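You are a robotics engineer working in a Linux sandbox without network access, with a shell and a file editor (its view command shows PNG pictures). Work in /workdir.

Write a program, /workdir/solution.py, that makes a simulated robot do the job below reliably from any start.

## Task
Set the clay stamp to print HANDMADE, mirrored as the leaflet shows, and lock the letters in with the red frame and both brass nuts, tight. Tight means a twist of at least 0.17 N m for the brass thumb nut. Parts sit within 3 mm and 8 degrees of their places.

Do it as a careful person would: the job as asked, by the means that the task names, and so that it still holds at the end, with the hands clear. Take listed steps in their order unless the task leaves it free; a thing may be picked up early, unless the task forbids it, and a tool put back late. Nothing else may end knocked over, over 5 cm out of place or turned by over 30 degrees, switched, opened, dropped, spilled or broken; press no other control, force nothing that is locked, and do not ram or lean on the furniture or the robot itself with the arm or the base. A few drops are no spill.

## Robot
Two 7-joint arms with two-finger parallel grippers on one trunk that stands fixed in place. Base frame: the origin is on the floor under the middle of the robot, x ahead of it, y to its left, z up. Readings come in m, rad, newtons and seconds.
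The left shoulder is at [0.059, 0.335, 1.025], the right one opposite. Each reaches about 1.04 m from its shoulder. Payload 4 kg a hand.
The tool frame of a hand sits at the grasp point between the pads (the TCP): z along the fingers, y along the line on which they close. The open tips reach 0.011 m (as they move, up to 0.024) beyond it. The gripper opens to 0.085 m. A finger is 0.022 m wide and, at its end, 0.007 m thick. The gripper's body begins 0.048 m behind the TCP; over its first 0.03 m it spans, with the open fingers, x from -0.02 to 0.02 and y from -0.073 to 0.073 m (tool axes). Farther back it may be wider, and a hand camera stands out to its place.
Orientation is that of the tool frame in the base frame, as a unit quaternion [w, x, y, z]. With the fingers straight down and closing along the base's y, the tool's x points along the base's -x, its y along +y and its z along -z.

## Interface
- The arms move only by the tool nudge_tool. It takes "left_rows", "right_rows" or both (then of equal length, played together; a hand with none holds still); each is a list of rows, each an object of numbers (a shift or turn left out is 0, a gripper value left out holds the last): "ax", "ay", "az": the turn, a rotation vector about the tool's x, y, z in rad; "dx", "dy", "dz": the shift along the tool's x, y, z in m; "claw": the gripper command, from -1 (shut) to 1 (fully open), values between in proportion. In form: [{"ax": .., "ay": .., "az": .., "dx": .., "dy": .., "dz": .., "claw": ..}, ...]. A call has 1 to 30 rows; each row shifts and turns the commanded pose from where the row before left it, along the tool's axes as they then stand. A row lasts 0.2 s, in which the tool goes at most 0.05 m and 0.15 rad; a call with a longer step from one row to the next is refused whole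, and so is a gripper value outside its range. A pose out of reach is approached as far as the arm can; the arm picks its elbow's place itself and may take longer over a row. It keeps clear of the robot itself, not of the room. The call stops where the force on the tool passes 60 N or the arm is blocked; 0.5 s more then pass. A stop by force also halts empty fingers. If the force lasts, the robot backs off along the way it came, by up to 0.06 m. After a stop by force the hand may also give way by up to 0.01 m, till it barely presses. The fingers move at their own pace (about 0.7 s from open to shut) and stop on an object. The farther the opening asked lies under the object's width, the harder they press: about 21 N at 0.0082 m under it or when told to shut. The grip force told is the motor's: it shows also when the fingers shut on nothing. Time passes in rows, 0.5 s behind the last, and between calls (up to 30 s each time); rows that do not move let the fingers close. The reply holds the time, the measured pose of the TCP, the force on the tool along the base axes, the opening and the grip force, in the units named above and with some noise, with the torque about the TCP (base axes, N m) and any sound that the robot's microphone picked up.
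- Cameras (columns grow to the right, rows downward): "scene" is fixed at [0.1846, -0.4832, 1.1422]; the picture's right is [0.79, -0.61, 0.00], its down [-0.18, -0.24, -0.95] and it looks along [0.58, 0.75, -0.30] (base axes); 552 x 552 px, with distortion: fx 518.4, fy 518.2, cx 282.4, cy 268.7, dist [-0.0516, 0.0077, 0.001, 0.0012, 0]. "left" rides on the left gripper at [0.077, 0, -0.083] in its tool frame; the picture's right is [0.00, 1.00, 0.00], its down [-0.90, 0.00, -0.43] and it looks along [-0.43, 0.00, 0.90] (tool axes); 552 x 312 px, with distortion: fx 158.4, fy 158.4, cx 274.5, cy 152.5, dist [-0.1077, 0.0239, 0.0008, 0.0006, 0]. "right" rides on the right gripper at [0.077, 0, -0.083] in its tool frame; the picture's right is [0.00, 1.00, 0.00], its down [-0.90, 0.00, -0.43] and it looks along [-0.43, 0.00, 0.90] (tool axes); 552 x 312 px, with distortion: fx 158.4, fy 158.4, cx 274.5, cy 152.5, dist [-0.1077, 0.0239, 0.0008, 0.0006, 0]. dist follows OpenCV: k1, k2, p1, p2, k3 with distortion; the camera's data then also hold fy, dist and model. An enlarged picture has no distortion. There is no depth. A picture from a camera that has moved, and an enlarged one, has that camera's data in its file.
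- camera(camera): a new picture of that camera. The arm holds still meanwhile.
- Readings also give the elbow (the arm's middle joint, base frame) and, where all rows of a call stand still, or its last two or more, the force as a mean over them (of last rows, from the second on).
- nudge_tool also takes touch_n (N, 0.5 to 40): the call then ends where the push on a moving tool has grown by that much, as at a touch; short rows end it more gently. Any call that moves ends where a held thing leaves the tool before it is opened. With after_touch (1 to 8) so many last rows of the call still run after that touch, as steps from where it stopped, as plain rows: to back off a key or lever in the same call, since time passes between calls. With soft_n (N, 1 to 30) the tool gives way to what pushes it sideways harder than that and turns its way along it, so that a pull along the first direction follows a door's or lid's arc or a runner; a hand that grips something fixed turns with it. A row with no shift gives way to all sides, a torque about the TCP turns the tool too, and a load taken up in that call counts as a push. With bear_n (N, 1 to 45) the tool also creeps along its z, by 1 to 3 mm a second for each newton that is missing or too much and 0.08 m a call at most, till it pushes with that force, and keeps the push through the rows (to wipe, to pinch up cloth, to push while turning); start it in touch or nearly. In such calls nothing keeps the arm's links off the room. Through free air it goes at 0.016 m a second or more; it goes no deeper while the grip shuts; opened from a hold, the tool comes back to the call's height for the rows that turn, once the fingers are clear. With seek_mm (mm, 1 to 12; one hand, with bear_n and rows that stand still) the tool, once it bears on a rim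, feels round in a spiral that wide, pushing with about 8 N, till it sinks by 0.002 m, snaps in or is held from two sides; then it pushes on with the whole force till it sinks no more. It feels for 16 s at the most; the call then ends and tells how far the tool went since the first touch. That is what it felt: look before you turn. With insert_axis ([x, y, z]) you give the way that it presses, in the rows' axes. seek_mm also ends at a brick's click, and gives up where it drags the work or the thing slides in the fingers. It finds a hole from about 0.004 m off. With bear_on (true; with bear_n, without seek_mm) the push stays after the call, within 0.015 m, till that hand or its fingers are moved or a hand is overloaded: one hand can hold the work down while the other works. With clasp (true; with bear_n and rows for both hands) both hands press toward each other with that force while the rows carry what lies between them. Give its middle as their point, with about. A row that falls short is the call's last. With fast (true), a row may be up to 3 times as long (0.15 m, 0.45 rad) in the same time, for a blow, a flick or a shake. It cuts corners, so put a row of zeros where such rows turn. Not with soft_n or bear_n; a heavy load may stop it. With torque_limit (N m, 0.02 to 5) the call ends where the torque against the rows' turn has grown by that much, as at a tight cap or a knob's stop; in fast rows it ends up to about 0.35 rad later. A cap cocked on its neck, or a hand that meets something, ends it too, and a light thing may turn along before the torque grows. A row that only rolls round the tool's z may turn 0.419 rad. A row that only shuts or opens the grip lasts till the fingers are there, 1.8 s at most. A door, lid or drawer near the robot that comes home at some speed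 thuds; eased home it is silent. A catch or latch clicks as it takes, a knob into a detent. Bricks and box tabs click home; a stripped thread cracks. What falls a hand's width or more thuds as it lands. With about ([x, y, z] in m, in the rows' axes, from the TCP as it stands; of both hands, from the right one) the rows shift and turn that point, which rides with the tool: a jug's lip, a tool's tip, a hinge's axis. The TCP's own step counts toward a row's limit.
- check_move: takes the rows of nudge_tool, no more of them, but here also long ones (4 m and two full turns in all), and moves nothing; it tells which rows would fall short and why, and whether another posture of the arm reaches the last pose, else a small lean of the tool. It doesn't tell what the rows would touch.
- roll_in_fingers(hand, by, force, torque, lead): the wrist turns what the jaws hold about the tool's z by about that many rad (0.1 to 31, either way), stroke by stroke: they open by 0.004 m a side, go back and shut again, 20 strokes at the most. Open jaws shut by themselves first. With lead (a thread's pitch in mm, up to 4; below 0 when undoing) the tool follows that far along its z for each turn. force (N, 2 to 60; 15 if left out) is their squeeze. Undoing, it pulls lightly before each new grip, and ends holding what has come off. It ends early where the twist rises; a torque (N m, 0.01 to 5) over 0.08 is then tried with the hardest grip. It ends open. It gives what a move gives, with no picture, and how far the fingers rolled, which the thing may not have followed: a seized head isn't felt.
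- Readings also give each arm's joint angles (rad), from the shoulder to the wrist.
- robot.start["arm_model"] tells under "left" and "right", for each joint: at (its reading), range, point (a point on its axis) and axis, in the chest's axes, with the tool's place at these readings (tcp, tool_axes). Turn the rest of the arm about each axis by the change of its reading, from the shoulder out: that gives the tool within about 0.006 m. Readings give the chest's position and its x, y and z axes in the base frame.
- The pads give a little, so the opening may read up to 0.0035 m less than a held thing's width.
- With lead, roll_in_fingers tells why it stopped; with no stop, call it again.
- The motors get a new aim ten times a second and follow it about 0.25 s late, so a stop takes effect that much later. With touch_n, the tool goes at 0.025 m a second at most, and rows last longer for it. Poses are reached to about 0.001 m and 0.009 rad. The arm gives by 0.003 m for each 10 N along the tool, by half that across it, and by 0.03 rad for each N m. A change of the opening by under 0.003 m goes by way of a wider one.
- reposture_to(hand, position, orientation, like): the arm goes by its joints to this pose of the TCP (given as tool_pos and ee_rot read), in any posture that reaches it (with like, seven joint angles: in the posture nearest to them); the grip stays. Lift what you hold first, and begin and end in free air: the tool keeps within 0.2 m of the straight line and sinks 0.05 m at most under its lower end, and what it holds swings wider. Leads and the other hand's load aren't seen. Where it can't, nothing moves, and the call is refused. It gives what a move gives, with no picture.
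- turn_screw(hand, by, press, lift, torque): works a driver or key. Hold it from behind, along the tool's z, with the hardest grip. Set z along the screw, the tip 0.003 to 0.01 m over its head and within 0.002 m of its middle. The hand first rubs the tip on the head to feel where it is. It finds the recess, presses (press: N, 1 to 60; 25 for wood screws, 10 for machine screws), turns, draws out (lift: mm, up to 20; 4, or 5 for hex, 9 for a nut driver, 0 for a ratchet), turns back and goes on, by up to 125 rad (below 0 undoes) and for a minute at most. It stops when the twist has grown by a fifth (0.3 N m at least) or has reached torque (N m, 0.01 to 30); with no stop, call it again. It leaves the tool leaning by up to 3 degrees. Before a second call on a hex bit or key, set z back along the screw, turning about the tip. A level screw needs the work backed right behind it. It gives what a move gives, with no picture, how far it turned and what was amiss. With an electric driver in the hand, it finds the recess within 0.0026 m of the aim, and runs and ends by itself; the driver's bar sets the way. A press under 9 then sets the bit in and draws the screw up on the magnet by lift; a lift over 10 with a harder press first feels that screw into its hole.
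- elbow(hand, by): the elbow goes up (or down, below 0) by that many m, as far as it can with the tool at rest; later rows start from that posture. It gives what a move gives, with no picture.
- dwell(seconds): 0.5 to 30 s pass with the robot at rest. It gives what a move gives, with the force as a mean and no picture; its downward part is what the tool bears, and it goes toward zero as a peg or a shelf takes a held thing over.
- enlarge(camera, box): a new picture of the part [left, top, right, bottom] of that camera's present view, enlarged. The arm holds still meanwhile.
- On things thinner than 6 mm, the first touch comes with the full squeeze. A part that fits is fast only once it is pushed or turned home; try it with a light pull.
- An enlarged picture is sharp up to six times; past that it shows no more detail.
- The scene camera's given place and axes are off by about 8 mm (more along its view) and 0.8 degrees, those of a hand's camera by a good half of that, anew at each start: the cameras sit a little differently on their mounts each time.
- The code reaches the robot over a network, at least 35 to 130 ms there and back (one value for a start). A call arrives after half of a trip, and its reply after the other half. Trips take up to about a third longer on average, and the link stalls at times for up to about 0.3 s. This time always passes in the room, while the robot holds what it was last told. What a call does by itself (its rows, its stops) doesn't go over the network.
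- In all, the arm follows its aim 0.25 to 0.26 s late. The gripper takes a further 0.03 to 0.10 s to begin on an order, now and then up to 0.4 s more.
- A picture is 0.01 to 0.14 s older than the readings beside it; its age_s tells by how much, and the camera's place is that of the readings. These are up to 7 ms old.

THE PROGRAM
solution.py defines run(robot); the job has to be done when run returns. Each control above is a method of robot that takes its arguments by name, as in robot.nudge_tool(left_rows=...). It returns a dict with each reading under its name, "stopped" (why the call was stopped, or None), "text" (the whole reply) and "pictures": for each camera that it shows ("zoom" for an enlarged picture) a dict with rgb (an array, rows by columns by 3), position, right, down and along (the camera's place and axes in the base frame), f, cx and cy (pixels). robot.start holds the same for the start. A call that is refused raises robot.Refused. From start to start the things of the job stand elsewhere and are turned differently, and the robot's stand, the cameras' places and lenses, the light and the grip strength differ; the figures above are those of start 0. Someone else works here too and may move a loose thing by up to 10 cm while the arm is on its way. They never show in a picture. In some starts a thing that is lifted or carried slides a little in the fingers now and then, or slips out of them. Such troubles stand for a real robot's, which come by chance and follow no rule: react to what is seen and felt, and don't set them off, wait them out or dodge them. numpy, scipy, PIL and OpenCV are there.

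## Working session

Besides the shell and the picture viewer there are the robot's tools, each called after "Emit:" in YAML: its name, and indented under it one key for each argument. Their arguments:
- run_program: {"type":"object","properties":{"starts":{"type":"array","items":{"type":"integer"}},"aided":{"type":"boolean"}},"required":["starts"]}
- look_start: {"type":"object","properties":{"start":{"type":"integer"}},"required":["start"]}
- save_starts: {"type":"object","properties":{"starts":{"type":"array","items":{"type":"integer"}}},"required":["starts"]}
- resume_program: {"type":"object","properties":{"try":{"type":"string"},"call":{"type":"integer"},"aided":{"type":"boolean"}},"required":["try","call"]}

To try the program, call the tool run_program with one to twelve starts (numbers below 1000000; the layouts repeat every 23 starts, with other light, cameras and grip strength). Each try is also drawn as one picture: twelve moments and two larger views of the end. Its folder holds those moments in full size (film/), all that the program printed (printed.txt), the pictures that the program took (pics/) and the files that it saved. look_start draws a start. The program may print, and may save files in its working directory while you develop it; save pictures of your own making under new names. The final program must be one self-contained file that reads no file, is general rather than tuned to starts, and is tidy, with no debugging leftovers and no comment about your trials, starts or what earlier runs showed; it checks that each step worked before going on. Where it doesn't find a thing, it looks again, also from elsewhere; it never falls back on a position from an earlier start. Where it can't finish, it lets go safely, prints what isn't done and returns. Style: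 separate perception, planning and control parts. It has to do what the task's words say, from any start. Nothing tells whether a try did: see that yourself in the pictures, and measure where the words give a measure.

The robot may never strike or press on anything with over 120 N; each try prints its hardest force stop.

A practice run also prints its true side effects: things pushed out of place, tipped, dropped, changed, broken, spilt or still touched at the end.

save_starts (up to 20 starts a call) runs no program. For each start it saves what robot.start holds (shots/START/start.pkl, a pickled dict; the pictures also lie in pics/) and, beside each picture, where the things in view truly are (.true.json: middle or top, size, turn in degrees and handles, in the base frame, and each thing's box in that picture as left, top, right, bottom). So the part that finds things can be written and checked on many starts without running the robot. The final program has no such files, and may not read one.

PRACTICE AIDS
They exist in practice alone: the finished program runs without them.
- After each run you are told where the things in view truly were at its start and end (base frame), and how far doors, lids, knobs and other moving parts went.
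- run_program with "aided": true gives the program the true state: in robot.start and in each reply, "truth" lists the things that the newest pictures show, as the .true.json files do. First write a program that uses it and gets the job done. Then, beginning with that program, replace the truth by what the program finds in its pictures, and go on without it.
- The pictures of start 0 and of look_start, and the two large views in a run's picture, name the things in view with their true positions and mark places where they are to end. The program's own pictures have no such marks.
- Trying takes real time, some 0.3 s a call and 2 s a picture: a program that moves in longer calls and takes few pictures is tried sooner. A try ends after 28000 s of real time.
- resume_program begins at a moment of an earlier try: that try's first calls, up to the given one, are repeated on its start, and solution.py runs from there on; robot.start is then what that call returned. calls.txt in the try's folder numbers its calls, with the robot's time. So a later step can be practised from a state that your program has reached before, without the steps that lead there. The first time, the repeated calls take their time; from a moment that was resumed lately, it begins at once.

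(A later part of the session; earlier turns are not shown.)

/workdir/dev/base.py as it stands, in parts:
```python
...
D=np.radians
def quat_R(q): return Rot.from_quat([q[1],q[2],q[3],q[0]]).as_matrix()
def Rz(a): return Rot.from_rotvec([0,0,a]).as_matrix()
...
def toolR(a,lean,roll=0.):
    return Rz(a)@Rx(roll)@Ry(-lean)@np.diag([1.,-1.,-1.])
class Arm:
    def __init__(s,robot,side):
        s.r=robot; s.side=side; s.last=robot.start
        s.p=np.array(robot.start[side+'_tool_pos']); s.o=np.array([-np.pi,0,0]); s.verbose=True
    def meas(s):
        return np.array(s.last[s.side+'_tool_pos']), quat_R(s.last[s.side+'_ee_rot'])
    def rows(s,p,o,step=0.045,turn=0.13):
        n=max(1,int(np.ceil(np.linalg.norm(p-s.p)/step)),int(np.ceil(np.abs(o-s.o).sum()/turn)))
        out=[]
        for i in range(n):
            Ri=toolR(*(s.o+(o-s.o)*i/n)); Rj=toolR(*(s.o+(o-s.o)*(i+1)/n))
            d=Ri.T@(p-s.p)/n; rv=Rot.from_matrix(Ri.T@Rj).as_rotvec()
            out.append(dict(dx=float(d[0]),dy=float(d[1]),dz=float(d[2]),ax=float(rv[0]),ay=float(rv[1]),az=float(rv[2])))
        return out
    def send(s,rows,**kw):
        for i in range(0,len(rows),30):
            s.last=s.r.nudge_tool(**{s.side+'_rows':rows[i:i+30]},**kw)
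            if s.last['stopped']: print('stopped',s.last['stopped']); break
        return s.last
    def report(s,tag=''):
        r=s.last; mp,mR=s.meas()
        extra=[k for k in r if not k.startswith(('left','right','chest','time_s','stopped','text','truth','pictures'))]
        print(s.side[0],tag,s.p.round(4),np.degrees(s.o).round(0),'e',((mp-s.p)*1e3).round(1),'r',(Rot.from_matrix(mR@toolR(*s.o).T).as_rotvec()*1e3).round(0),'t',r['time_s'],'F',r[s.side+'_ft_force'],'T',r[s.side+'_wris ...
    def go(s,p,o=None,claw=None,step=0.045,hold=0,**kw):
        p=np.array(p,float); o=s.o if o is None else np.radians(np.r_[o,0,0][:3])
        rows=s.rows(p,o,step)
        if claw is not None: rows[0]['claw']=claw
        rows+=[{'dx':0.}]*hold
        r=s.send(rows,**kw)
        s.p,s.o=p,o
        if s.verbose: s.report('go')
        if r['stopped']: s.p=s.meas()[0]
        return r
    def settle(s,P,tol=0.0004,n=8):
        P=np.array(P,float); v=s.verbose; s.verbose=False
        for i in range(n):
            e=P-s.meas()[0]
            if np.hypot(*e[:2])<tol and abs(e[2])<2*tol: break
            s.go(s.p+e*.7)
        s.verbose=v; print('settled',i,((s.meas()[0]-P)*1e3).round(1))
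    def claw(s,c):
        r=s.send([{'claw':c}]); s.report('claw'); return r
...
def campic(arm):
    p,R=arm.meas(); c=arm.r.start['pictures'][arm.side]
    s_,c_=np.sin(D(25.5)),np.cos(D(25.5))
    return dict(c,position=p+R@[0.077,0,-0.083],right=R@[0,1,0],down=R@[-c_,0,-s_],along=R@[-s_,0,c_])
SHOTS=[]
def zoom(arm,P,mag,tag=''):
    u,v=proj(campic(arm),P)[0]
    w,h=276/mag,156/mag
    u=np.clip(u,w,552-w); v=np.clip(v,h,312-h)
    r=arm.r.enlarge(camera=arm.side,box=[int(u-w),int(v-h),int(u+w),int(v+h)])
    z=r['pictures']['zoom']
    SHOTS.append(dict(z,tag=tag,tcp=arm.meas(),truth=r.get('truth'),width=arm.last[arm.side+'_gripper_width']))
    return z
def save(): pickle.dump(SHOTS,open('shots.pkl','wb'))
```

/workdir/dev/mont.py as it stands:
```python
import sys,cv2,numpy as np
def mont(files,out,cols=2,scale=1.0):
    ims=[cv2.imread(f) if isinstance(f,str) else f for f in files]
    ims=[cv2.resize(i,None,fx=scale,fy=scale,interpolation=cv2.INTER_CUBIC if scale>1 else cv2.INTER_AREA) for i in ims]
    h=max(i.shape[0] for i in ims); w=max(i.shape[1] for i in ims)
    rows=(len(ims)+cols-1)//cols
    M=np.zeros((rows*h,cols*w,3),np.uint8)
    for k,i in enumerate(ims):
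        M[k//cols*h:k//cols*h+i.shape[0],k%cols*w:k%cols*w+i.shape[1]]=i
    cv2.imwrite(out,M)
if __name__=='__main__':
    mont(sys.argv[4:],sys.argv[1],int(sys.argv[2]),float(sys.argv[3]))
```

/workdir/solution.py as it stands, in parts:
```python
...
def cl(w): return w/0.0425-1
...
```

View /tmp/m.png

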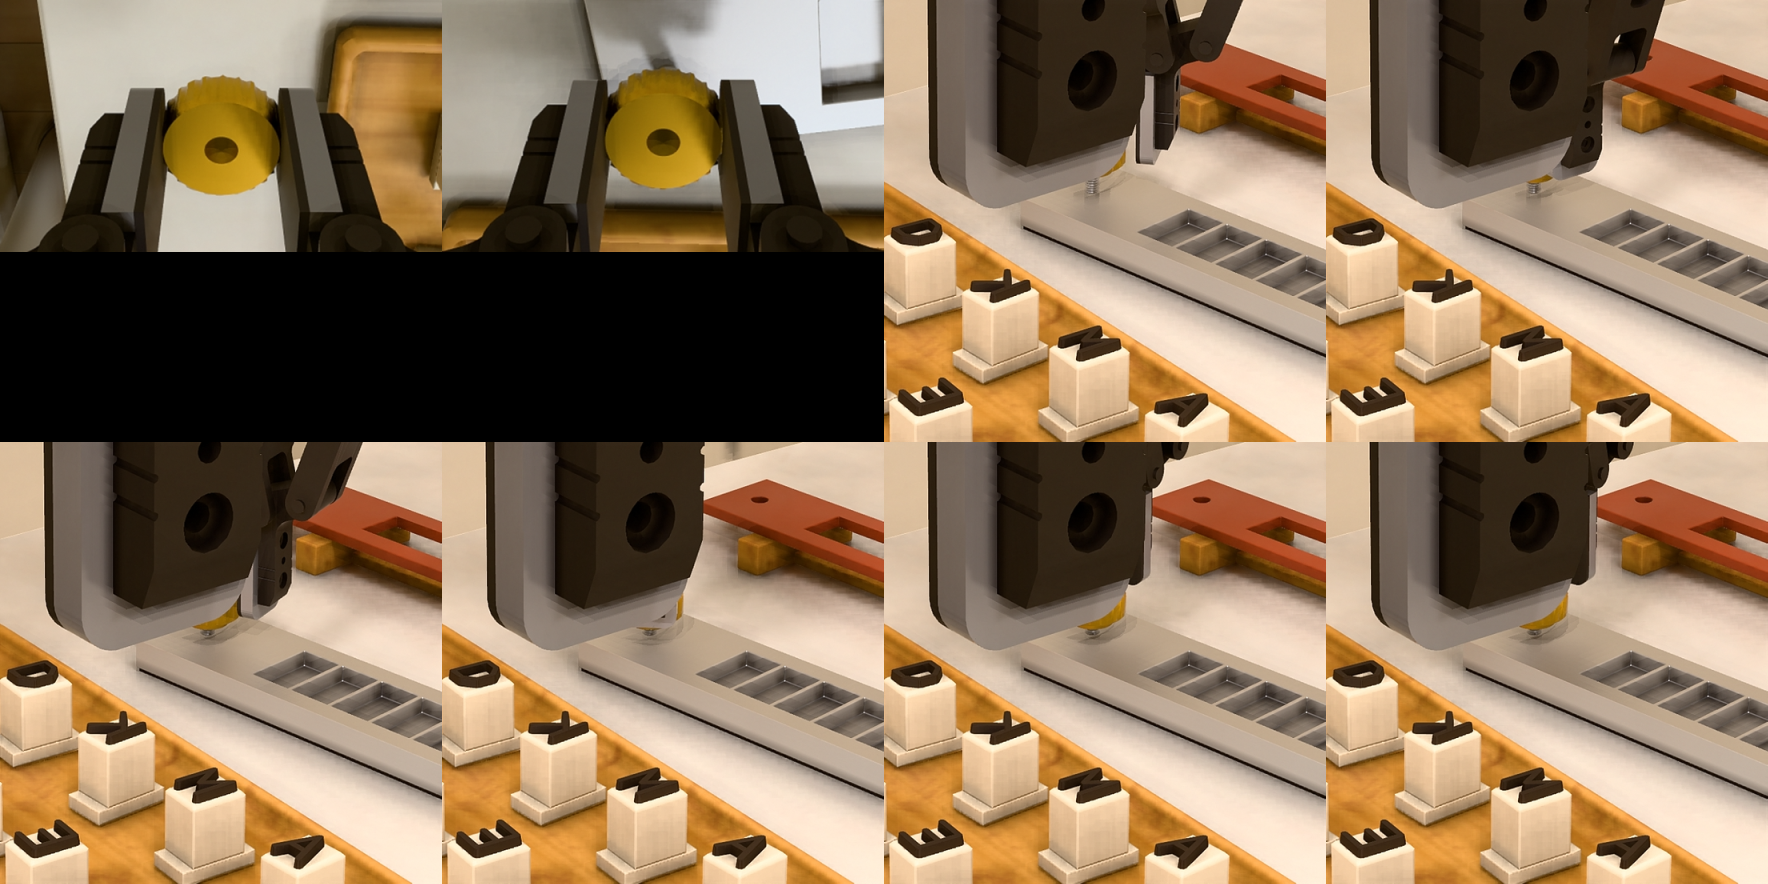

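```bash
cd /workdir; python3 - <<'EOF'
s=open('dev/base.py').read()
s=s.replace("""s.o=np.array([-np.pi,0,0]); s.verbose=True""","""s.o=np.array([-np.pi,0,0]); s.verbose=True; s.p=s.p+toolR(*s.o)@TIP""")
s=s.replace("""        return np.array(s.last[s.side+'_tool_pos']), quat_R(s.last[s.side+'_ee_rot'])""","""        R=quat_R(s.last[s.side+'_ee_rot'])
        return np.array(s.last[s.side+'_tool_pos'])+R@TIP, R""")
s=s.replace("class Arm:","TIP=np.array([0,0,0.024])\ndef cl(w): return w/0.0425-1\nclass Arm:")
s=s.replace("d=Ri.T@(p-s.p)/n;","d=Ri.T@((p-s.p)/n-(Rj-Ri)@TIP);")
s=s.replace("p+R@[0.077,0,-0.083]","p+R@[0.077,0,-0.107]")
s=s.replace("if s.last['stopped']: print('stopped',s.last['stopped']); break","if s.last['stopped']: print('stopped',s.last['stopped'][:200]); break")
s=s.replace("        if r['stopped']: s.p=s.meas()[0]\n","""        if r['stopped']:
            s.p,R=s.meas(); s.o=s.o.copy(); s.o[0]+=(np.arctan2(R[1,1],R[0,1])+np.pi/2-s.o[0]+np.pi)%(2*np.pi)-np.pi
""")
open('dev/base.py','w').write(s)
EOF
cat dev/base.py > solution.py; cat >> solution.py <<'EOF'

def run(robot):
    L=Arm(robot,'left'); R=Arm(robot,'right'); R.verbose=False; L.verbose=False
    R.go([0.25,-0.18,1.15])
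    lean=25; a0,a1=28,-82
    fw=lambda a:Rz(D(a))@[.003,0,0]
    N=np.array([0.734,-0.086,0.7462])+fw(-30); S=np.array([0.7576,-0.0289,0.7695+.0062])
    L.go([.6,.1,.9],[-90,lean]); L.go(N+[0,0,.06],[-30,lean],claw=cl(.045)); L.go(N+[0,0,.02]); L.settle(N+[0,0,.02],.0007); L.go(N,step=.005); L.settle(N,.0005); L.claw(-1)
    off=Rz(D(30))@(L.meas()[0]-N+fw(-30)); print(off)
    fw=lambda a:Rz(D(a))@[off[0],0,off[2]]
    L.go(N+[0,0,.06]); zoom(L,L.meas()[0],6)
    L.go(S+[0,0,.02],[a0,lean]); L.go(S+fw(a0)+[0,0,.003]); L.settle(S+fw(a0)+[0,0,.003],.0003)
    r=L.go(L.p-[0,0,.012],step=.001,touch_n=3); L.report('touch'); zoom(L,S,6)
    z=L.meas()[0][2]-off[2]
    for i in range(26):
        P=np.r_[S[:2],z]
        z=max(z-.0004,0.758+.0062) if i>0 else z-.0004
        r=L.go(np.r_[S[:2],z]+fw(a1),[a1,lean],torque_limit=0.3); L.report('turned')
        if r['stopped']:
            for k in range(3): L.send([{'dx':0}]); L.report('hold')
        L.send([{'claw':cl(.036)}])
        if i%3==0 or r['stopped']: zoom(L,S,6); print([ (t['name'][:4],t['centre'],t['yaw']) for t in SHOTS[-1]['truth'] if 'nut' in t['name'] or 'holder' in t['name']])
        L.go(np.r_[S[:2],z]+fw(a0),[a0,lean]); L.report('back')
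        L.settle(np.r_[S[:2],z]+fw(a0),.001,3)
        L.send([{'claw':-1}])
    L.send([{'claw':cl(.036)}]); L.go(L.p+[0,0,.05])
    save()
EOF
```

```text
(no output)
```

Emit:
run_program:
  starts: [0]
  aided: true

```text
start 0: the program ran to its end; ended at 318 s after 177 calls; force stops 0; side effects: none; picture: runs/010_start0/film.png
truly, at the start (base frame, m): type holder middle [0.742, 0.081, 0.755], turned -82.0 degrees; letter h block middle [0.565, 0.116, 0.76], turned -89.0 degrees; letter a block middle [0.567, 0.166, 0.76], turned -96.0 degrees; letter n block middle [0.629, 0.214, 0.76], turned -90.0 degrees; letter d block middle [0.562, 0.016, 0.76], turned 92.0 degrees; letter m block middle [0.624, 0.064, 0.76], turned -94.0 degrees; letter a block middle [0.622, 0.014, 0.76], turned -87.0 degrees; letter d block middle [0.627, 0.164, 0.76], turned 85.0 degrees; letter e block middle [0.564, 0.066, 0.76], turned -95.0 degrees; clamp frame middle [0.854, 0.153, 0.756], turned -85.0 degrees; brass thumb nut middle [0.681, 0.294, 0.746], turned -80.0 degrees; brass thumb nut middle [0.734, -0.086, 0.746], turned -65.0 degrees; letter t block middle [0.569, 0.216, 0.76], turned -97.0 degrees; brush carton middle [0.64, -0.218, 0.749], turned -2.0 degrees; letter k block middle [0.625, 0.114, 0.76], turned -88.0 degrees; type tray middle [0.595, 0.115, 0.745], turned -92.0 degrees
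truly, at the end (base frame, m): type holder middle [0.743, 0.082, 0.755], turned -82.0 degrees; letter h block middle [0.565, 0.116, 0.76], turned -89.0 degrees; letter a block middle [0.567, 0.166, 0.76], turned -96.0 degrees; letter n block middle [0.629, 0.214, 0.76], turned -90.0 degrees; letter d block middle [0.562, 0.016, 0.76], turned 92.0 degrees; letter m block middle [0.624, 0.064, 0.76], turned -94.0 degrees; letter a block middle [0.622, 0.014, 0.76], turned -87.0 degrees; letter d block middle [0.627, 0.164, 0.76], turned 85.0 degrees; letter e block middle [0.564, 0.066, 0.76], turned -95.0 degrees; clamp frame middle [0.854, 0.153, 0.756], turned -85.0 degrees; brass thumb nut middle [0.681, 0.294, 0.746], turned -80.0 degrees; brass thumb nut middle [0.759, -0.029, 0.764], turned -8.0 degrees; trinket dish middle [0.765, -0.215, 0.75], turned -90.0 degrees; letter k block middle [0.625, 0.114, 0.76], turned -88.0 degrees; frame rest middle [0.854, 0.153, 0.747], turned -85.0 degrees; brush carton middle [0.64, -0.218, 0.749], turned -2.0 degrees
0.02, -0.04] w 0.0356 0.1 z 0.7665087920668384 []
settled 1 [ 0.1 -0.9 -0.8]
l turned [ 0.758  -0.0315  0.7646] [-82.  25.   0.] e [ 0.9 -0.6  2.4] r [ 0.  3. -1.] t 250.2 F [-4.8, 0.7, 1.9] T [-0.01, 0.02, 0.01] w 0.0245 20.5 z 0.7669395999772168 []
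l back [ 0.7599 -0.0277  0.7646] [28. 25.  0.] e [2.3 0.5 0.8] r [-3.  1.  1.] t 255.2 F [-0.2, -0.9, -0.5] T [-0.03, 0.02, -0.01] w 0.0364 0.0 z 0.7653189730860855 []
settled 2 [-0.2  0.5  0.5]
l turned [ 0.758  -0.0315  0.7646] [-82.  25.   0.] e [1.3 0.2 1.8] r [-1.  6.  5.] t 262.3 F [-3.2, -0.7, -0.7] T [-0.01, 0.09, 0.01] w 0.0242 21.1 z 0.7663547130666054 []
[('type', [0.743, 0.082, 0.755], -82.0), ('bras', [0.681, 0.294, 0.746], -80.0), ('bras', [0.759, -0.029, 0.764], -8.0)]
l back [ 0.7599 -0.0277  0.7646] [28. 25.  0.] e [2.2 0.7 1.9] r [-2. -1.  5.] t 266.9 F [0.4, 0.5, 0.1] T [-0.02, 0.04, -0.02] w 0.0363 0.0 z 0.7664449442109492 []
settled 1 [ 0.9 -0.2  1.4]
l turned [ 0.758  -0.0315  0.7646] [-82.  25.   0.] e [1.2 0.9 2. ] r [-2.  1.  4.] t 273.4 F [-3.3, 0.4, -0.4] T [0.03, 0.09, 0.03] w 0.0243 20.5 z 0.7665718557247253 []
l back [ 0.7599 -0.0277  0.7646] [28. 25.  0.] e [1.7 2.1 1.6] r [-3.  3.  6.] t 278.0 F [1.0, 0.4, -1.0] T [0.0, 0.0, -0.01] w 0.0364 0.1 z 0.7662066890822864 []
settled 2 [-0.4 -0.7  0.8]
l turned [ 0.758  -0.0315  0.7646] [-82.  25.   0.] e [ 1.3 -1.7  2.5] r [-4.  2.  2.] t 285.3 F [-3.1, -0.6, -0.5] T [0.01, 0.05, 0.0] w 0.0243 20.7 z 0.7670883451670566 []
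l back [ 0.7599 -0.0277  0.7646] [28. 25.  0.] e [1.8 1.7 2.3] r [-1.  6.  4.] t 290.4 F [0.4, 0.7, 0.2] T [-0.02, -0.05, -0.02] w 0.0363 0.0 z 0.766893534051772 []
settled 1 [0.2 0.  0.4]
l turned [ 0.758  -0.0315  0.7646] [-82.  25.   0.] e [0.9 0.4 2.1] r [-4.  5.  4.] t 296.6 F [-3.2, 0.0, 0.6] T [0.0, 0.11, 0.04] w 0.0243 20.7 z 0.7666861534581829 []
[('type', [0.743, 0.082, 0.755], -82.0), ('bras', [0.681, 0.294, 0.746], -80.0), ('bras', [0.759, -0.029, 0.764], -8.0)]
l back [ 0.7599 -0.0277  0.7646] [28. 25.  0.] e [2.5 0.9 1.7] r [-5.  1.  7.] t 301.3 F [0.4, 0.9, -0.2] T [0.02, 0.01, 0.0] w 0.0362 0.1 z 0.7662200019786328 []
settled 2 [0.2 0.2 0.5]
l turned [ 0.758  -0.0315  0.7646] [-82.  25.   0.] e [ 1.2 -0.2  1.8] r [-4.  1. -1.] t 307.6 F [-1.3, -1.9, -2.9] T [0.0, 0.05, 0.02] w 0.0244 21.3 z 0.7663887895824324 []
l back [ 0.7599 -0.0277  0.7646] [28. 25.  0.] e [2.1 0.  2.3] r [-6.  0.  5.] t 313.0 F [1.1, -0.7, 0.3] T [0.01, -0.01, -0.03] w 0.0363 0.2 z 0.7668164419749407 []
settled 2 [ 0.9 -0.2  1. ]
```

```bash
cd /workdir; grep -v -E '^(settled|l back)' runs/010_start0/printed.txt | sed -E 's/\[0\.[0-9 .e-]+\] \[[-0-9. ]+\] e/e/; s/ +/ /g' | cut -c1-200 | head -70;  grep -E '^(l back)' runs/010_start0/printed.txt | sed -E 's/.* e (\[[^]]*\]).*/\1/' | tr '\n' ' '
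```

```text
l claw [ 0.736 -0.0873 0.7454] [-30. 25. 0.] e [ 0.1 -0.4 1.1] r [-0. -2. -0.] t 20.0 F [-0.2, 0.4, -0.1] T [0.02, 0.0, -0.02] w 0.0248 21.2 z 0.7465662084930045 []
[ 0.00264151 -0.00053319 0.00036621]
stopped stopped in row 10 (left hand): the force on the tool changed by as much as was asked; the commanded pose now lies on the row's line, as far along as the tool got
l touch [ 0.7599 -0.0282 0.7709] [28. 25. 0.] e [0. 0. 0.] r [-2. -1. -0.] t 33.2 F [0.2, -0.3, 0.1] T [-0.01, -0.01, -0.02] w 0.0248 20.3 z 0.7709434292828505 []
l turned [ 0.758 -0.0315 0.7705] [-82. 25. 0.] e [-2.6 -0.8 0.3] r [-2. -0. -3.] t 37.2 F [-2.7, -0.7, 1.4] T [-0.01, 0.07, -0.01] w 0.0248 20.9 z 0.7708698248610424 []
[('type', [0.741, 0.082, 0.755], -82.0), ('bras', [0.681, 0.294, 0.746], -80.0), ('bras', [0.755, -0.029, 0.77], -120.0)]
l turned [ 0.758 -0.0315 0.7701] [-82. 25. 0.] e [-3.2 -3.3 0.2] r [-4. -0. -8.] t 47.9 F [-1.9, -1.1, -0.2] T [-0.06, 0.05, 0.01] w 0.0245 21.2 z 0.7703867087335236 []
l turned [ 0.758 -0.0315 0.7697] [-82. 25. 0.] e [-1.8 -3.1 1. ] r [-2. 5. -5.] t 57.1 F [-4.5, -2.2, 0.3] T [-0.06, 0.19, -0.04] w 0.0241 20.2 z 0.7707663532871388 []
l turned [ 0.758 -0.0315 0.7693] [-82. 25. 0.] e [-2.2 -0.6 0.5] r [-7. 4. -3.] t 67.6 F [-3.1, -2.0, -0.6] T [0.0, 0.11, 0.02] w 0.0248 21.3 z 0.7698123515546234 []
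[('type', [0.741, 0.083, 0.755], -82.0), ('bras', [0.681, 0.294, 0.746], -80.0), ('bras', [0.755, -0.028, 0.769], -90.0)]
l turned [ 0.758 -0.0315 0.7689] [-82. 25. 0.] e [-2.4 -0.5 0.6] r [ 0. 5. -6.] t 78.8 F [-3.7, -2.1, 1.0] T [0.0, 0.11, -0.02] w 0.0248 20.5 z 0.7695416745575279 []
l turned [ 0.758 -0.0315 0.7685] [-82. 25. 0.] e [-2.7 -1.4 -0.5] r [-4. 3. -6.] t 88.7 F [-2.5, -3.3, -0.4] T [-0.03, 0.1, 0.0] w 0.0239 20.7 z 0.7680845508373642 []
l turned [ 0.758 -0.0315 0.7681] [-82. 25. 0.] e [-1.5 -1.5 0. ] r [-4. 6. -6.] t 98.7 F [-2.8, -2.2, 0.3] T [-0.02, 0.03, 0.0] w 0.0248 20.5 z 0.7681829964328182 []
[('type', [0.741, 0.083, 0.755], -82.0), ('bras', [0.681, 0.294, 0.746], -80.0), ('bras', [0.756, -0.028, 0.768], -60.0)]
l turned [ 0.758 -0.0315 0.7677] [-82. 25. 0.] e [-2.5 -1.3 1.3] r [-4. 7. -3.] t 107.9 F [-2.7, -3.2, 0.0] T [-0.02, 0.03, -0.03] w 0.0246 21.1 z 0.7690825672882815 []
l turned [ 0.758 -0.0315 0.7673] [-82. 25. 0.] e [-1.9 -1.6 0.4] r [-4. 3. -6.] t 118.5 F [-1.7, -1.8, 1.2] T [0.0, 0.03, 0.03] w 0.0241 21.1 z 0.7677845508373642 []
l turned [ 0.758 -0.0315 0.7669] [-82. 25. 0.] e [ 0.1 -0.8 -0.2] r [-4. -2. -4.] t 129.0 F [-0.8, -1.4, -0.4] T [0.02, 0.07, 0.01] w 0.0247 20.9 z 0.7667882078429059 []
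[('type', [0.742, 0.084, 0.755], -82.0), ('bras', [0.681, 0.294, 0.746], -80.0), ('bras', [0.758, -0.027, 0.767], -30.0)]
l turned [ 0.758 -0.0315 0.7665] [-82. 25. 0.] e [0.4 2.2 0.8] r [ 5. 4. -4.] t 141.3 F [-4.0, 3.8, -0.5] T [0.11, 0.08, -0.01] w 0.0246 21.1 z 0.7672974982593456 []
l turned [ 0.758 -0.0315 0.7661] [-82. 25. 0.] e [-0.5 1.3 -0.5] r [2. 2. 1.] t 152.9 F [0.1, 2.2, -2.1] T [0.03, -0.04, -0.02] w 0.0237 20.7 z 0.765629418811682 []
l turned [ 0.758 -0.0315 0.7657] [-82. 25. 0.] e [-0.1 0.8 0.9] r [ 0. 3. -1.] t 163.6 F [-2.7, 1.3, 4.0] T [0.0, 0.05, 0.0] w 0.025 21.5 z 0.7666395999772169 []
[('type', [0.742, 0.083, 0.755], -82.0), ('bras', [0.681, 0.294, 0.746], -80.0), ('bras', [0.757, -0.028, 0.766], 1.0)]
l turned [ 0.758 -0.0315 0.7653] [-82. 25. 0.] e [-0.7 0.4 0.8] r [-1. 1. -5.] t 174.9 F [-3.9, 0.7, 0.1] T [0.02, 0.07, -0.05] w 0.0247 21.0 z 0.7661582031144469 []
l turned [ 0.758 -0.0315 0.7649] [-82. 25. 0.] e [ 1.2 -0.4 -0.1] r [-1. 5. -0.] t 185.3 F [-0.8, -1.7, -0.1] T [0.01, -0.12, 0.02] w 0.0241 20.6 z 0.7648556061571454 []
l turned [ 0.758 -0.0315 0.7646] [-82. 25. 0.] e [-0.3 1.3 0.3] r [ 2. 4. -4.] t 195.4 F [-3.2, 1.1, 0.7] T [0.06, 0.12, -0.05] w 0.0248 21.1 z 0.7648252481929156 []
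[('type', [0.742, 0.083, 0.755], -82.0), ('bras', [0.681, 0.294, 0.746], -80.0), ('bras', [0.758, -0.028, 0.766], 33.0)]
l turned [ 0.758 -0.0315 0.7646] [-82. 25. 0.] e [ 1.3 0.8 -0.7] r [ 2. -4. -2.] t 205.6 F [-0.1, 0.4, -3.3] T [0.06, 0.0, -0.05] w 0.0248 20.9 z 0.7638310137591017 []
l turned [ 0.758 -0.0315 0.7646] [-82. 25. 0.] e [ 0.4 0.8 -0.1] r [-2. 3. -1.] t 216.4 F [-1.2, 0.7, 0.8] T [0.03, 0.08, -0.07] w 0.0243 21.2 z 0.7644675674461106 []
l turned [ 0.758 -0.0315 0.7646] [-82. 25. 0.] e [ 1.2 0.8 -0.4] r [ 2. 2. -1.] t 229.1 F [-1.5, 1.0, 0.7] T [0.05, -0.02, 0.02] w 0.0248 20.8 z 0.764126564233581 []
[('type', [0.743, 0.082, 0.755], -82.0), ('bras', [0.681, 0.294, 0.746], -80.0), ('bras', [0.759, -0.029, 0.765], 65.0)]
l turned [ 0.758 -0.0315 0.7646] [-82. 25. 0.] e [ 1.7 -0.3 1.8] r [0. 5. 6.] t 239.7 F [-2.1, -0.9, 0.9] T [-0.05, 0.11, 0.23] w 0.0244 20.8 z 0.7663415823046873 []
l turned [ 0.758 -0.0315 0.7646] [-82. 25. 0.] e [ 0.9 -0.6 2.4] r [ 0. 3. -1.] t 250.2 F [-4.8, 0.7, 1.9] T [-0.01, 0.02, 0.01] w 0.0245 20.5 z 0.7669395999772168 []
l turned [ 0.758 -0.0315 0.7646] [-82. 25. 0.] e [1.3 0.2 1.8] r [-1. 6. 5.] t 262.3 F [-3.2, -0.7, -0.7] T [-0.01, 0.09, 0.01] w 0.0242 21.1 z 0.7663547130666054 []
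[('type', [0.743, 0.082, 0.755], -82.0), ('bras', [0.681, 0.294, 0.746], -80.0), ('bras', [0.759, -0.029, 0.764], -8.0)]
l turned [ 0.758 -0.0315 0.7646] [-82. 25. 0.] e [1.2 0.9 2. ] r [-2. 1. 4.] t 273.4 F [-3.3, 0.4, -0.4] T [0.03, 0.09, 0.03] w 0.0243 20.5 z 0.7665718557247253 []
l turned [ 0.758 -0.0315 0.7646] [-82. 25. 0.] e [ 1.3 -1.7 2.5] r [-4. 2. 2.] t 285.3 F [-3.1, -0.6, -0.5] T [0.01, 0.05, 0.0] w 0.0243 20.7 z 0.7670883451670566 []
l turned [ 0.758 -0.0315 0.7646] [-82. 25. 0.] e [0.9 0.4 2.1] r [-4. 5. 4.] t 296.6 F [-3.2, 0.0, 0.6] T [0.0, 0.11, 0.04] w 0.0243 20.7 z 0.7666861534581829 []
[('type', [0.743, 0.082, 0.755], -82.0), ('bras', [0.681, 0.294, 0.746], -80.0), ('bras', [0.759, -0.029, 0.764], -8.0)]
l turned [ 0.758 -0.0315 0.7646] [-82. 25. 0.] e [ 1.2 -0.2 1.8] r [-4. 1. -1.] t 307.6 F [-1.3, -1.9, -2.9] T [0.0, 0.05, 0.02] w 0.0244 21.3 z 0.7663887895824324 []
[-0.3  1.7 -0.1] [-0.3 -0.5  0.4] [0.6 1.2 0.7] [0.9 0.5 0.8] [0.7 0.9 1.9] [0.4 1.2 0.6] [0.8 0.1 1.4] [0.6 1.4 0.4] [1.4 1.9 0.6] [0.9 0.4 0.6] [1.1 2.1 0.5] [1.6 1.  1.1] [1.3 0.8 1.4] [1.6 0.2 2.2] [1.9 0.4 1.1] [2.5 1.4 1. ] [1.8 1.2 0. ] [1.  1.7 1.4] [1.5 1.9 1.2] [1.7 2.  1.9] [2.3 0.5 0.8] [2.2 0.7 1.9] [1.7 2.1 1.6] [1.8 1.7 2.3] [2.5 0.9 1.7] [2.1 0.  2.3] 
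```

```bash
cd /workdir; ls; ls dev runs; cat dev/base.py; cat dev/calib1.py
```

```text
dev
pics
runs
shots
solution.py
start0
dev:
base.py
calib1.py
calib2.py
calib3.py
look1.py
look2.py
m0.npy
m1.npy
m2.npy
mont.py
reach.py

runs:
002_start1
004_start0
005_start0
006_start0
007_start0
008_start0
009_start0
010_start0
import numpy as np, cv2, pickle
from scipy.spatial.transform import Rotation as Rot
D=np.radians
def quat_R(q): return Rot.from_quat([q[1],q[2],q[3],q[0]]).as_matrix()
def Rz(a): return Rot.from_rotvec([0,0,a]).as_matrix()
def Ry(a): return Rot.from_rotvec([0,a,0]).as_matrix()
def Rx(a): return Rot.from_rotvec([a,0,0]).as_matrix()
def toolR(a,lean,roll=0.):
    return Rz(a)@Rx(roll)@Ry(-lean)@np.diag([1.,-1.,-1.])
TIP=np.array([0,0,0.024])
def cl(w): return w/0.0425-1
class Arm:
    def __init__(s,robot,side):
        s.r=robot; s.side=side; s.last=robot.start
        s.p=np.array(robot.start[side+'_tool_pos']); s.o=np.array([-np.pi,0,0]); s.verbose=True; s.p=s.p+toolR(*s.o)@TIP
    def meas(s):
        R=quat_R(s.last[s.side+'_ee_rot'])
        return np.array(s.last[s.side+'_tool_pos'])+R@TIP, R
    def rows(s,p,o,step=0.045,turn=0.13):
        n=max(1,int(np.ceil(np.linalg.norm(p-s.p)/step)),int(np.ceil(np.abs(o-s.o).sum()/turn)))
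        out=[]
        for i in range(n):
            Ri=toolR(*(s.o+(o-s.o)*i/n)); Rj=toolR(*(s.o+(o-s.o)*(i+1)/n))
            d=Ri.T@((p-s.p)/n-(Rj-Ri)@TIP); rv=Rot.from_matrix(Ri.T@Rj).as_rotvec()
            out.append(dict(dx=float(d[0]),dy=float(d[1]),dz=float(d[2]),ax=float(rv[0]),ay=float(rv[1]),az=float(rv[2])))
        return out
    def send(s,rows,**kw):
        for i in range(0,len(rows),30):
            s.last=s.r.nudge_tool(**{s.side+'_rows':rows[i:i+30]},**kw)
            if s.last['stopped']: print('stopped',s.last['stopped'][:200]); break
        return s.last
    def report(s,tag=''):
        r=s.last; mp,mR=s.meas()
        extra=[k for k in r if not k.startswith(('left','right','chest','time_s','stopped','text','truth','pictures'))]
        print(s.side[0],tag,s.p.round(4),np.degrees(s.o).round(0),'e',((mp-s.p)*1e3).round(1),'r',(Rot.from_matrix(mR@toolR(*s.o).T).as_rotvec()*1e3).round(0),'t',r['time_s'],'F',r[s.side+'_ft_force'],'T',r[s.side+'_wrist_torque'],'w',r[s.side+'_gripper_width'],r[s.side+'_grip_force'],'z',mp[2],[(k,r[k]) for k in extra])
    def go(s,p,o=None,claw=None,step=0.045,hold=0,**kw):
        p=np.array(p,float); o=s.o if o is None else np.radians(np.r_[o,0,0][:3])
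        rows=s.rows(p,o,step)
        if claw is not None: rows[0]['claw']=claw
        rows+=[{'dx':0.}]*hold
        r=s.send(rows,**kw)
        s.p,s.o=p,o
        if s.verbose: s.report('go')
        if r['stopped']:
            s.p,R=s.meas(); s.o=s.o.copy(); s.o[0]+=(np.arctan2(R[1,1],R[0,1])+np.pi/2-s.o[0]+np.pi)%(2*np.pi)-np.pi
        return r
    def settle(s,P,tol=0.0004,n=8):
        P=np.array(P,float); v=s.verbose; s.verbose=False
        for i in range(n):
            e=P-s.meas()[0]
            if np.hypot(*e[:2])<tol and abs(e[2])<2*tol: break
            s.go(s.p+e*.7)
        s.verbose=v; print('settled',i,((s.meas()[0]-P)*1e3).round(1))
    def claw(s,c):
        r=s.send([{'claw':c}]); s.report('claw'); return r
def proj(pic,P):
    d=np.atleast_2d(P)-pic['position']
    x=d@pic['right'];y=d@pic['down'];z=d@pic['along']
    x=x/z;y=y/z
    if pic.get('dist') is not None:
        k1,k2,p1,p2,k3=pic['dist']; r2=x*x+y*y; g=1+k1*r2+k2*r2*r2+k3*r2**3
        x,y=x*g+2*p1*x*y+p2*(r2+2*x*x), y*g+p1*(r2+2*y*y)+2*p2*x*y
    return np.c_[pic['cx']+pic['f']*x,pic['cy']+pic.get('fy',pic['f'])*y]
def campic(arm):
    p,R=arm.meas(); c=arm.r.start['pictures'][arm.side]
    s_,c_=np.sin(D(25.5)),np.cos(D(25.5))
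    return dict(c,position=p+R@[0.077,0,-0.107],right=R@[0,1,0],down=R@[-c_,0,-s_],along=R@[-s_,0,c_])
SHOTS=[]
def zoom(arm,P,mag,tag=''):
    u,v=proj(campic(arm),P)[0]
    w,h=276/mag,156/mag
    u=np.clip(u,w,552-w); v=np.clip(v,h,312-h)
    r=arm.r.enlarge(camera=arm.side,box=[int(u-w),int(v-h),int(u+w),int(v+h)])
    z=r['pictures']['zoom']
    SHOTS.append(dict(z,tag=tag,tcp=arm.meas(),truth=r.get('truth'),width=arm.last[arm.side+'_gripper_width']))
    return z
def save(): pickle.dump(SHOTS,open('shots.pkl','wb'))
import pickle,sys,cv2,numpy as np
sys.path.insert(0,'dev')
from base import *
from mont import mont
from scipy.optimize import least_squares
from scipy import ndimage as ndi
S=pickle.load(open('runs/005_start0/shots.pkl','rb'))
FONT={'H':[[(0,0),(0,1)],[(1,0),(1,1)],[(0,.5),(1,.5)]],
'A':[[(0,0),(.5,1),(1,0)],[(.2,.33),(.8,.33)]],
'E':[[(1,1),(0,1),(0,0),(1,0)],[(0,.5),(.8,.5)]],
'D':[[(0,0),(0,1),(.6,1),(1,.75),(1,.25),(.6,0),(0,0)]],
'T':[[(0,1),(1,1)],[(.5,1),(.5,0)]],
'M':[[(0,0),(0,1),(.5,.35),(1,1),(1,0)]],
'K':[[(0,0),(0,1)],[(0,.4),(1,1)],[(.3,.58),(1,0)]],
'N':[[(0,0),(0,1),(1,0),(1,1)]]}
def outline(L,W=.0105,H=.014,r=.0014):
    segs=[(np.array(a,float),np.array(b,float)) for s in FONT[L] for a,b in zip(s,s[1:])]
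    sc=np.array([-W,H]); segs=[((a-.5)*sc,(b-.5)*sc) for a,b in segs]
    C=[];N=[]
    for a,b in segs:
        t=(b-a)/np.linalg.norm(b-a); n=np.array([t[1],-t[0]])
        for s in np.linspace(0,1,int(np.linalg.norm(b-a)/.001)+1):
            for sg in (1,-1): C.append(a+s*(b-a)); N.append(sg*n)
        C+= [a,b]; N+=[-t,t]
    C=np.array(C);N=np.array(N)
    Q=C+N*(r+.0012)
    d=np.min([np.linalg.norm(Q-a-np.clip((Q-a)@(b-a)/((b-a)@(b-a)),0,1)[:,None]*(b-a),axis=1) for a,b in segs],0)
    k=d>r+.0011
    return C[k]/[W,H],N[k]
def cam(pic,m):
    R=np.c_[pic['right'],pic['down'],pic['along']]
    R=Rot.from_matrix(R).as_matrix()
    return pic['position']+R@m[:3], R@Rot.from_rotvec(m[3:6]).as_matrix()
def pj(pic,m,P):
    c,R=cam(pic,m); q=(P-c)@R
    return q[:,:2]/q[:,2:]*pic['f']*(1+m[8])+[pic['cx']+m[6],pic['cy']+m[7]]
def search(g,uv,n,rng):
    s=np.arange(-rng,rng+.01,.25)
    q=uv[:,None]+s[None,:,None]*n[:,None]
    v=ndi.map_coordinates(g,[q[...,1],q[...,0]],order=1,mode='nearest')
    d=ndi.gaussian_filter1d(v,2.5,axis=1,order=1)
    k=np.clip(d.argmax(1),1,len(s)-2); i=np.arange(len(k))
    a,b,c=d[i,k-1],d[i,k],d[i,k+1]
    off=s[k]+.25*np.clip(.5*(a-c)/np.minimum(a-2*b+c,-1e-9),-1,1)
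    return off,b
def irls(res,x,scales,damp=1e2):
    x=x.copy()
    for sc in scales:
        r=res(x); J=np.array([(res(x+e*1e-6)-r)/1e-6 for e in np.eye(len(x))]).T
        w=1/(1+(r/sc)**2)
        x-=np.linalg.solve(J.T@(J*w[:,None])+np.diag(np.ones(len(x))*damp),J.T@(w*r))
    return x,res(x)
if __name__=='__main__':
  T=[t for t in S[0]['truth'] if 'letter' in t['name']]
  O=[outline(t['name'][7].upper()) for t in T]
  for s in S: s['g']=s['rgb'][...,:2].astype(np.float32).mean(2)
  x=np.r_[np.zeros(9),0.776,.0105,.014,.0014,.002,np.ravel([[t['centre'][0],t['centre'][1],D(t['yaw'])] for t in T])]
  def pts(x,j,side):
    C,N=O[j]; b=x[14+3*j:17+3*j]; R=Rz(b[2])
    P=np.c_[C*x[10:12]+N*x[12],x[9]-side*x[13]]@R.T+[b[0],b[1],0]
    return P,np.c_[N,0*N[:,0]]@R.T
  for it in range(6):
    obs=[]
    for i,s in enumerate(S):
      if s['tag'] not in('tray','blk','blkside','over'): continue
      c,_=cam(s,x)
      for j in range(10):
        P,N=pts(x,j,np.zeros(len(O[j][0])))
        side=(((c-P)*N).sum(1)>0)*1.
        P,N=pts(x,j,side); uv=pj(s,x,P)
        if uv.min()<8 or uv[:,0].max()>544 or uv[:,1].max()>307: continue
        n=pj(s,x,P+N*1e-4)-uv; k=np.linalg.norm(n,axis=1).mean()*10; n/=np.linalg.norm(n,axis=1)[:,None]
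        if k<1.2: continue
        if it==0:
          best=None
          a=uv+n*k*.6;b=uv-n*k*.7
          for du in np.arange(-6,6.1,.4)*k:
            for dv in np.arange(-6,6.1,.4)*k:
              sc=(ndi.map_coordinates(s['g'],[a[:,1]+dv,a[:,0]+du],order=1,mode='nearest')-3*ndi.map_coordinates(s['g'],[b[:,1]+dv,b[:,0]+du],order=1,mode='nearest')).mean()
              if best is None or sc>best[0]: best=(sc,du,dv)
          uv=uv+best[1:]
        off,w=search(s['g'],uv,n,max(1.5,k*.6))
        if np.median(w)<3: continue
        ok=w>.4*np.median(w)
        obs.append((i,j,side,ok,(uv+off[:,None]*n)[ok],n[ok],k))
    def res(x,sep=False):
      r=[((pj(S[i],x,pts(x,j,side)[0][ok])-q)*n).sum(1) for i,j,side,ok,q,n,k in obs]
      return r if sep else np.concatenate(r+[np.ones(1000)*x[8]*float(sys.argv[1])])
    x,fun=irls(res,x,[30,10,3,1,.5] if it==0 else [2,1,.4,.4],1e-1)
    print(it,len(obs),np.median(np.abs(fun[:-1000])),(x[:6]*1e3).round(2),x[6:9].round(4),(x[9:14]*1e3).round(2))
  for j,t in enumerate(T): print(t['name'],((x[14+3*j:16+3*j]-t['centre'][:2])*1e3).round(2),round(np.degrees(x[16+3*j])-t['yaw'],1))
  for o,r in zip(obs,res(x,True)):
    d=np.linalg.lstsq(o[5],np.clip(r,-1.5,1.5),rcond=None)[0]/o[6]
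    if o[0]>4 and o[0]<30 or o[1]==0: print(o[0],T[o[1]]['name'][7],d.round(2),np.std(r).round(2),end=' | ')
  np.save('dev/m0.npy',x)
  ims=[]
  for i in (2,3,4,33,34): print(i,[(T[o[1]]['name'][7],(np.linalg.lstsq(o[5],np.clip(r,-1.5,1.5),rcond=None)[0]).round(1).tolist()) for o,r in zip(obs,res(x,True)) if o[0]==i])
  for i,j,side,ok,q,n,k in obs:
    if i<5 or i>20: continue
    uv=pj(S[i],x,pts(x,j,side)[0]); c=uv.mean(0).astype(int)
    im=cv2.resize(S[i]['rgb'][c[1]-65:c[1]+65,c[0]-75:c[0]+75,::-1],None,fx=3,fy=3,interpolation=cv2.INTER_CUBIC)
    for p in (uv-c+[75,65]+.5)*3-.5: cv2.circle(im,tuple(p.round().astype(int)),1,(0,255,0),-1)
    ims.append(im)
  mont(ims[:12],'/tmp/m.png',4,1)
```

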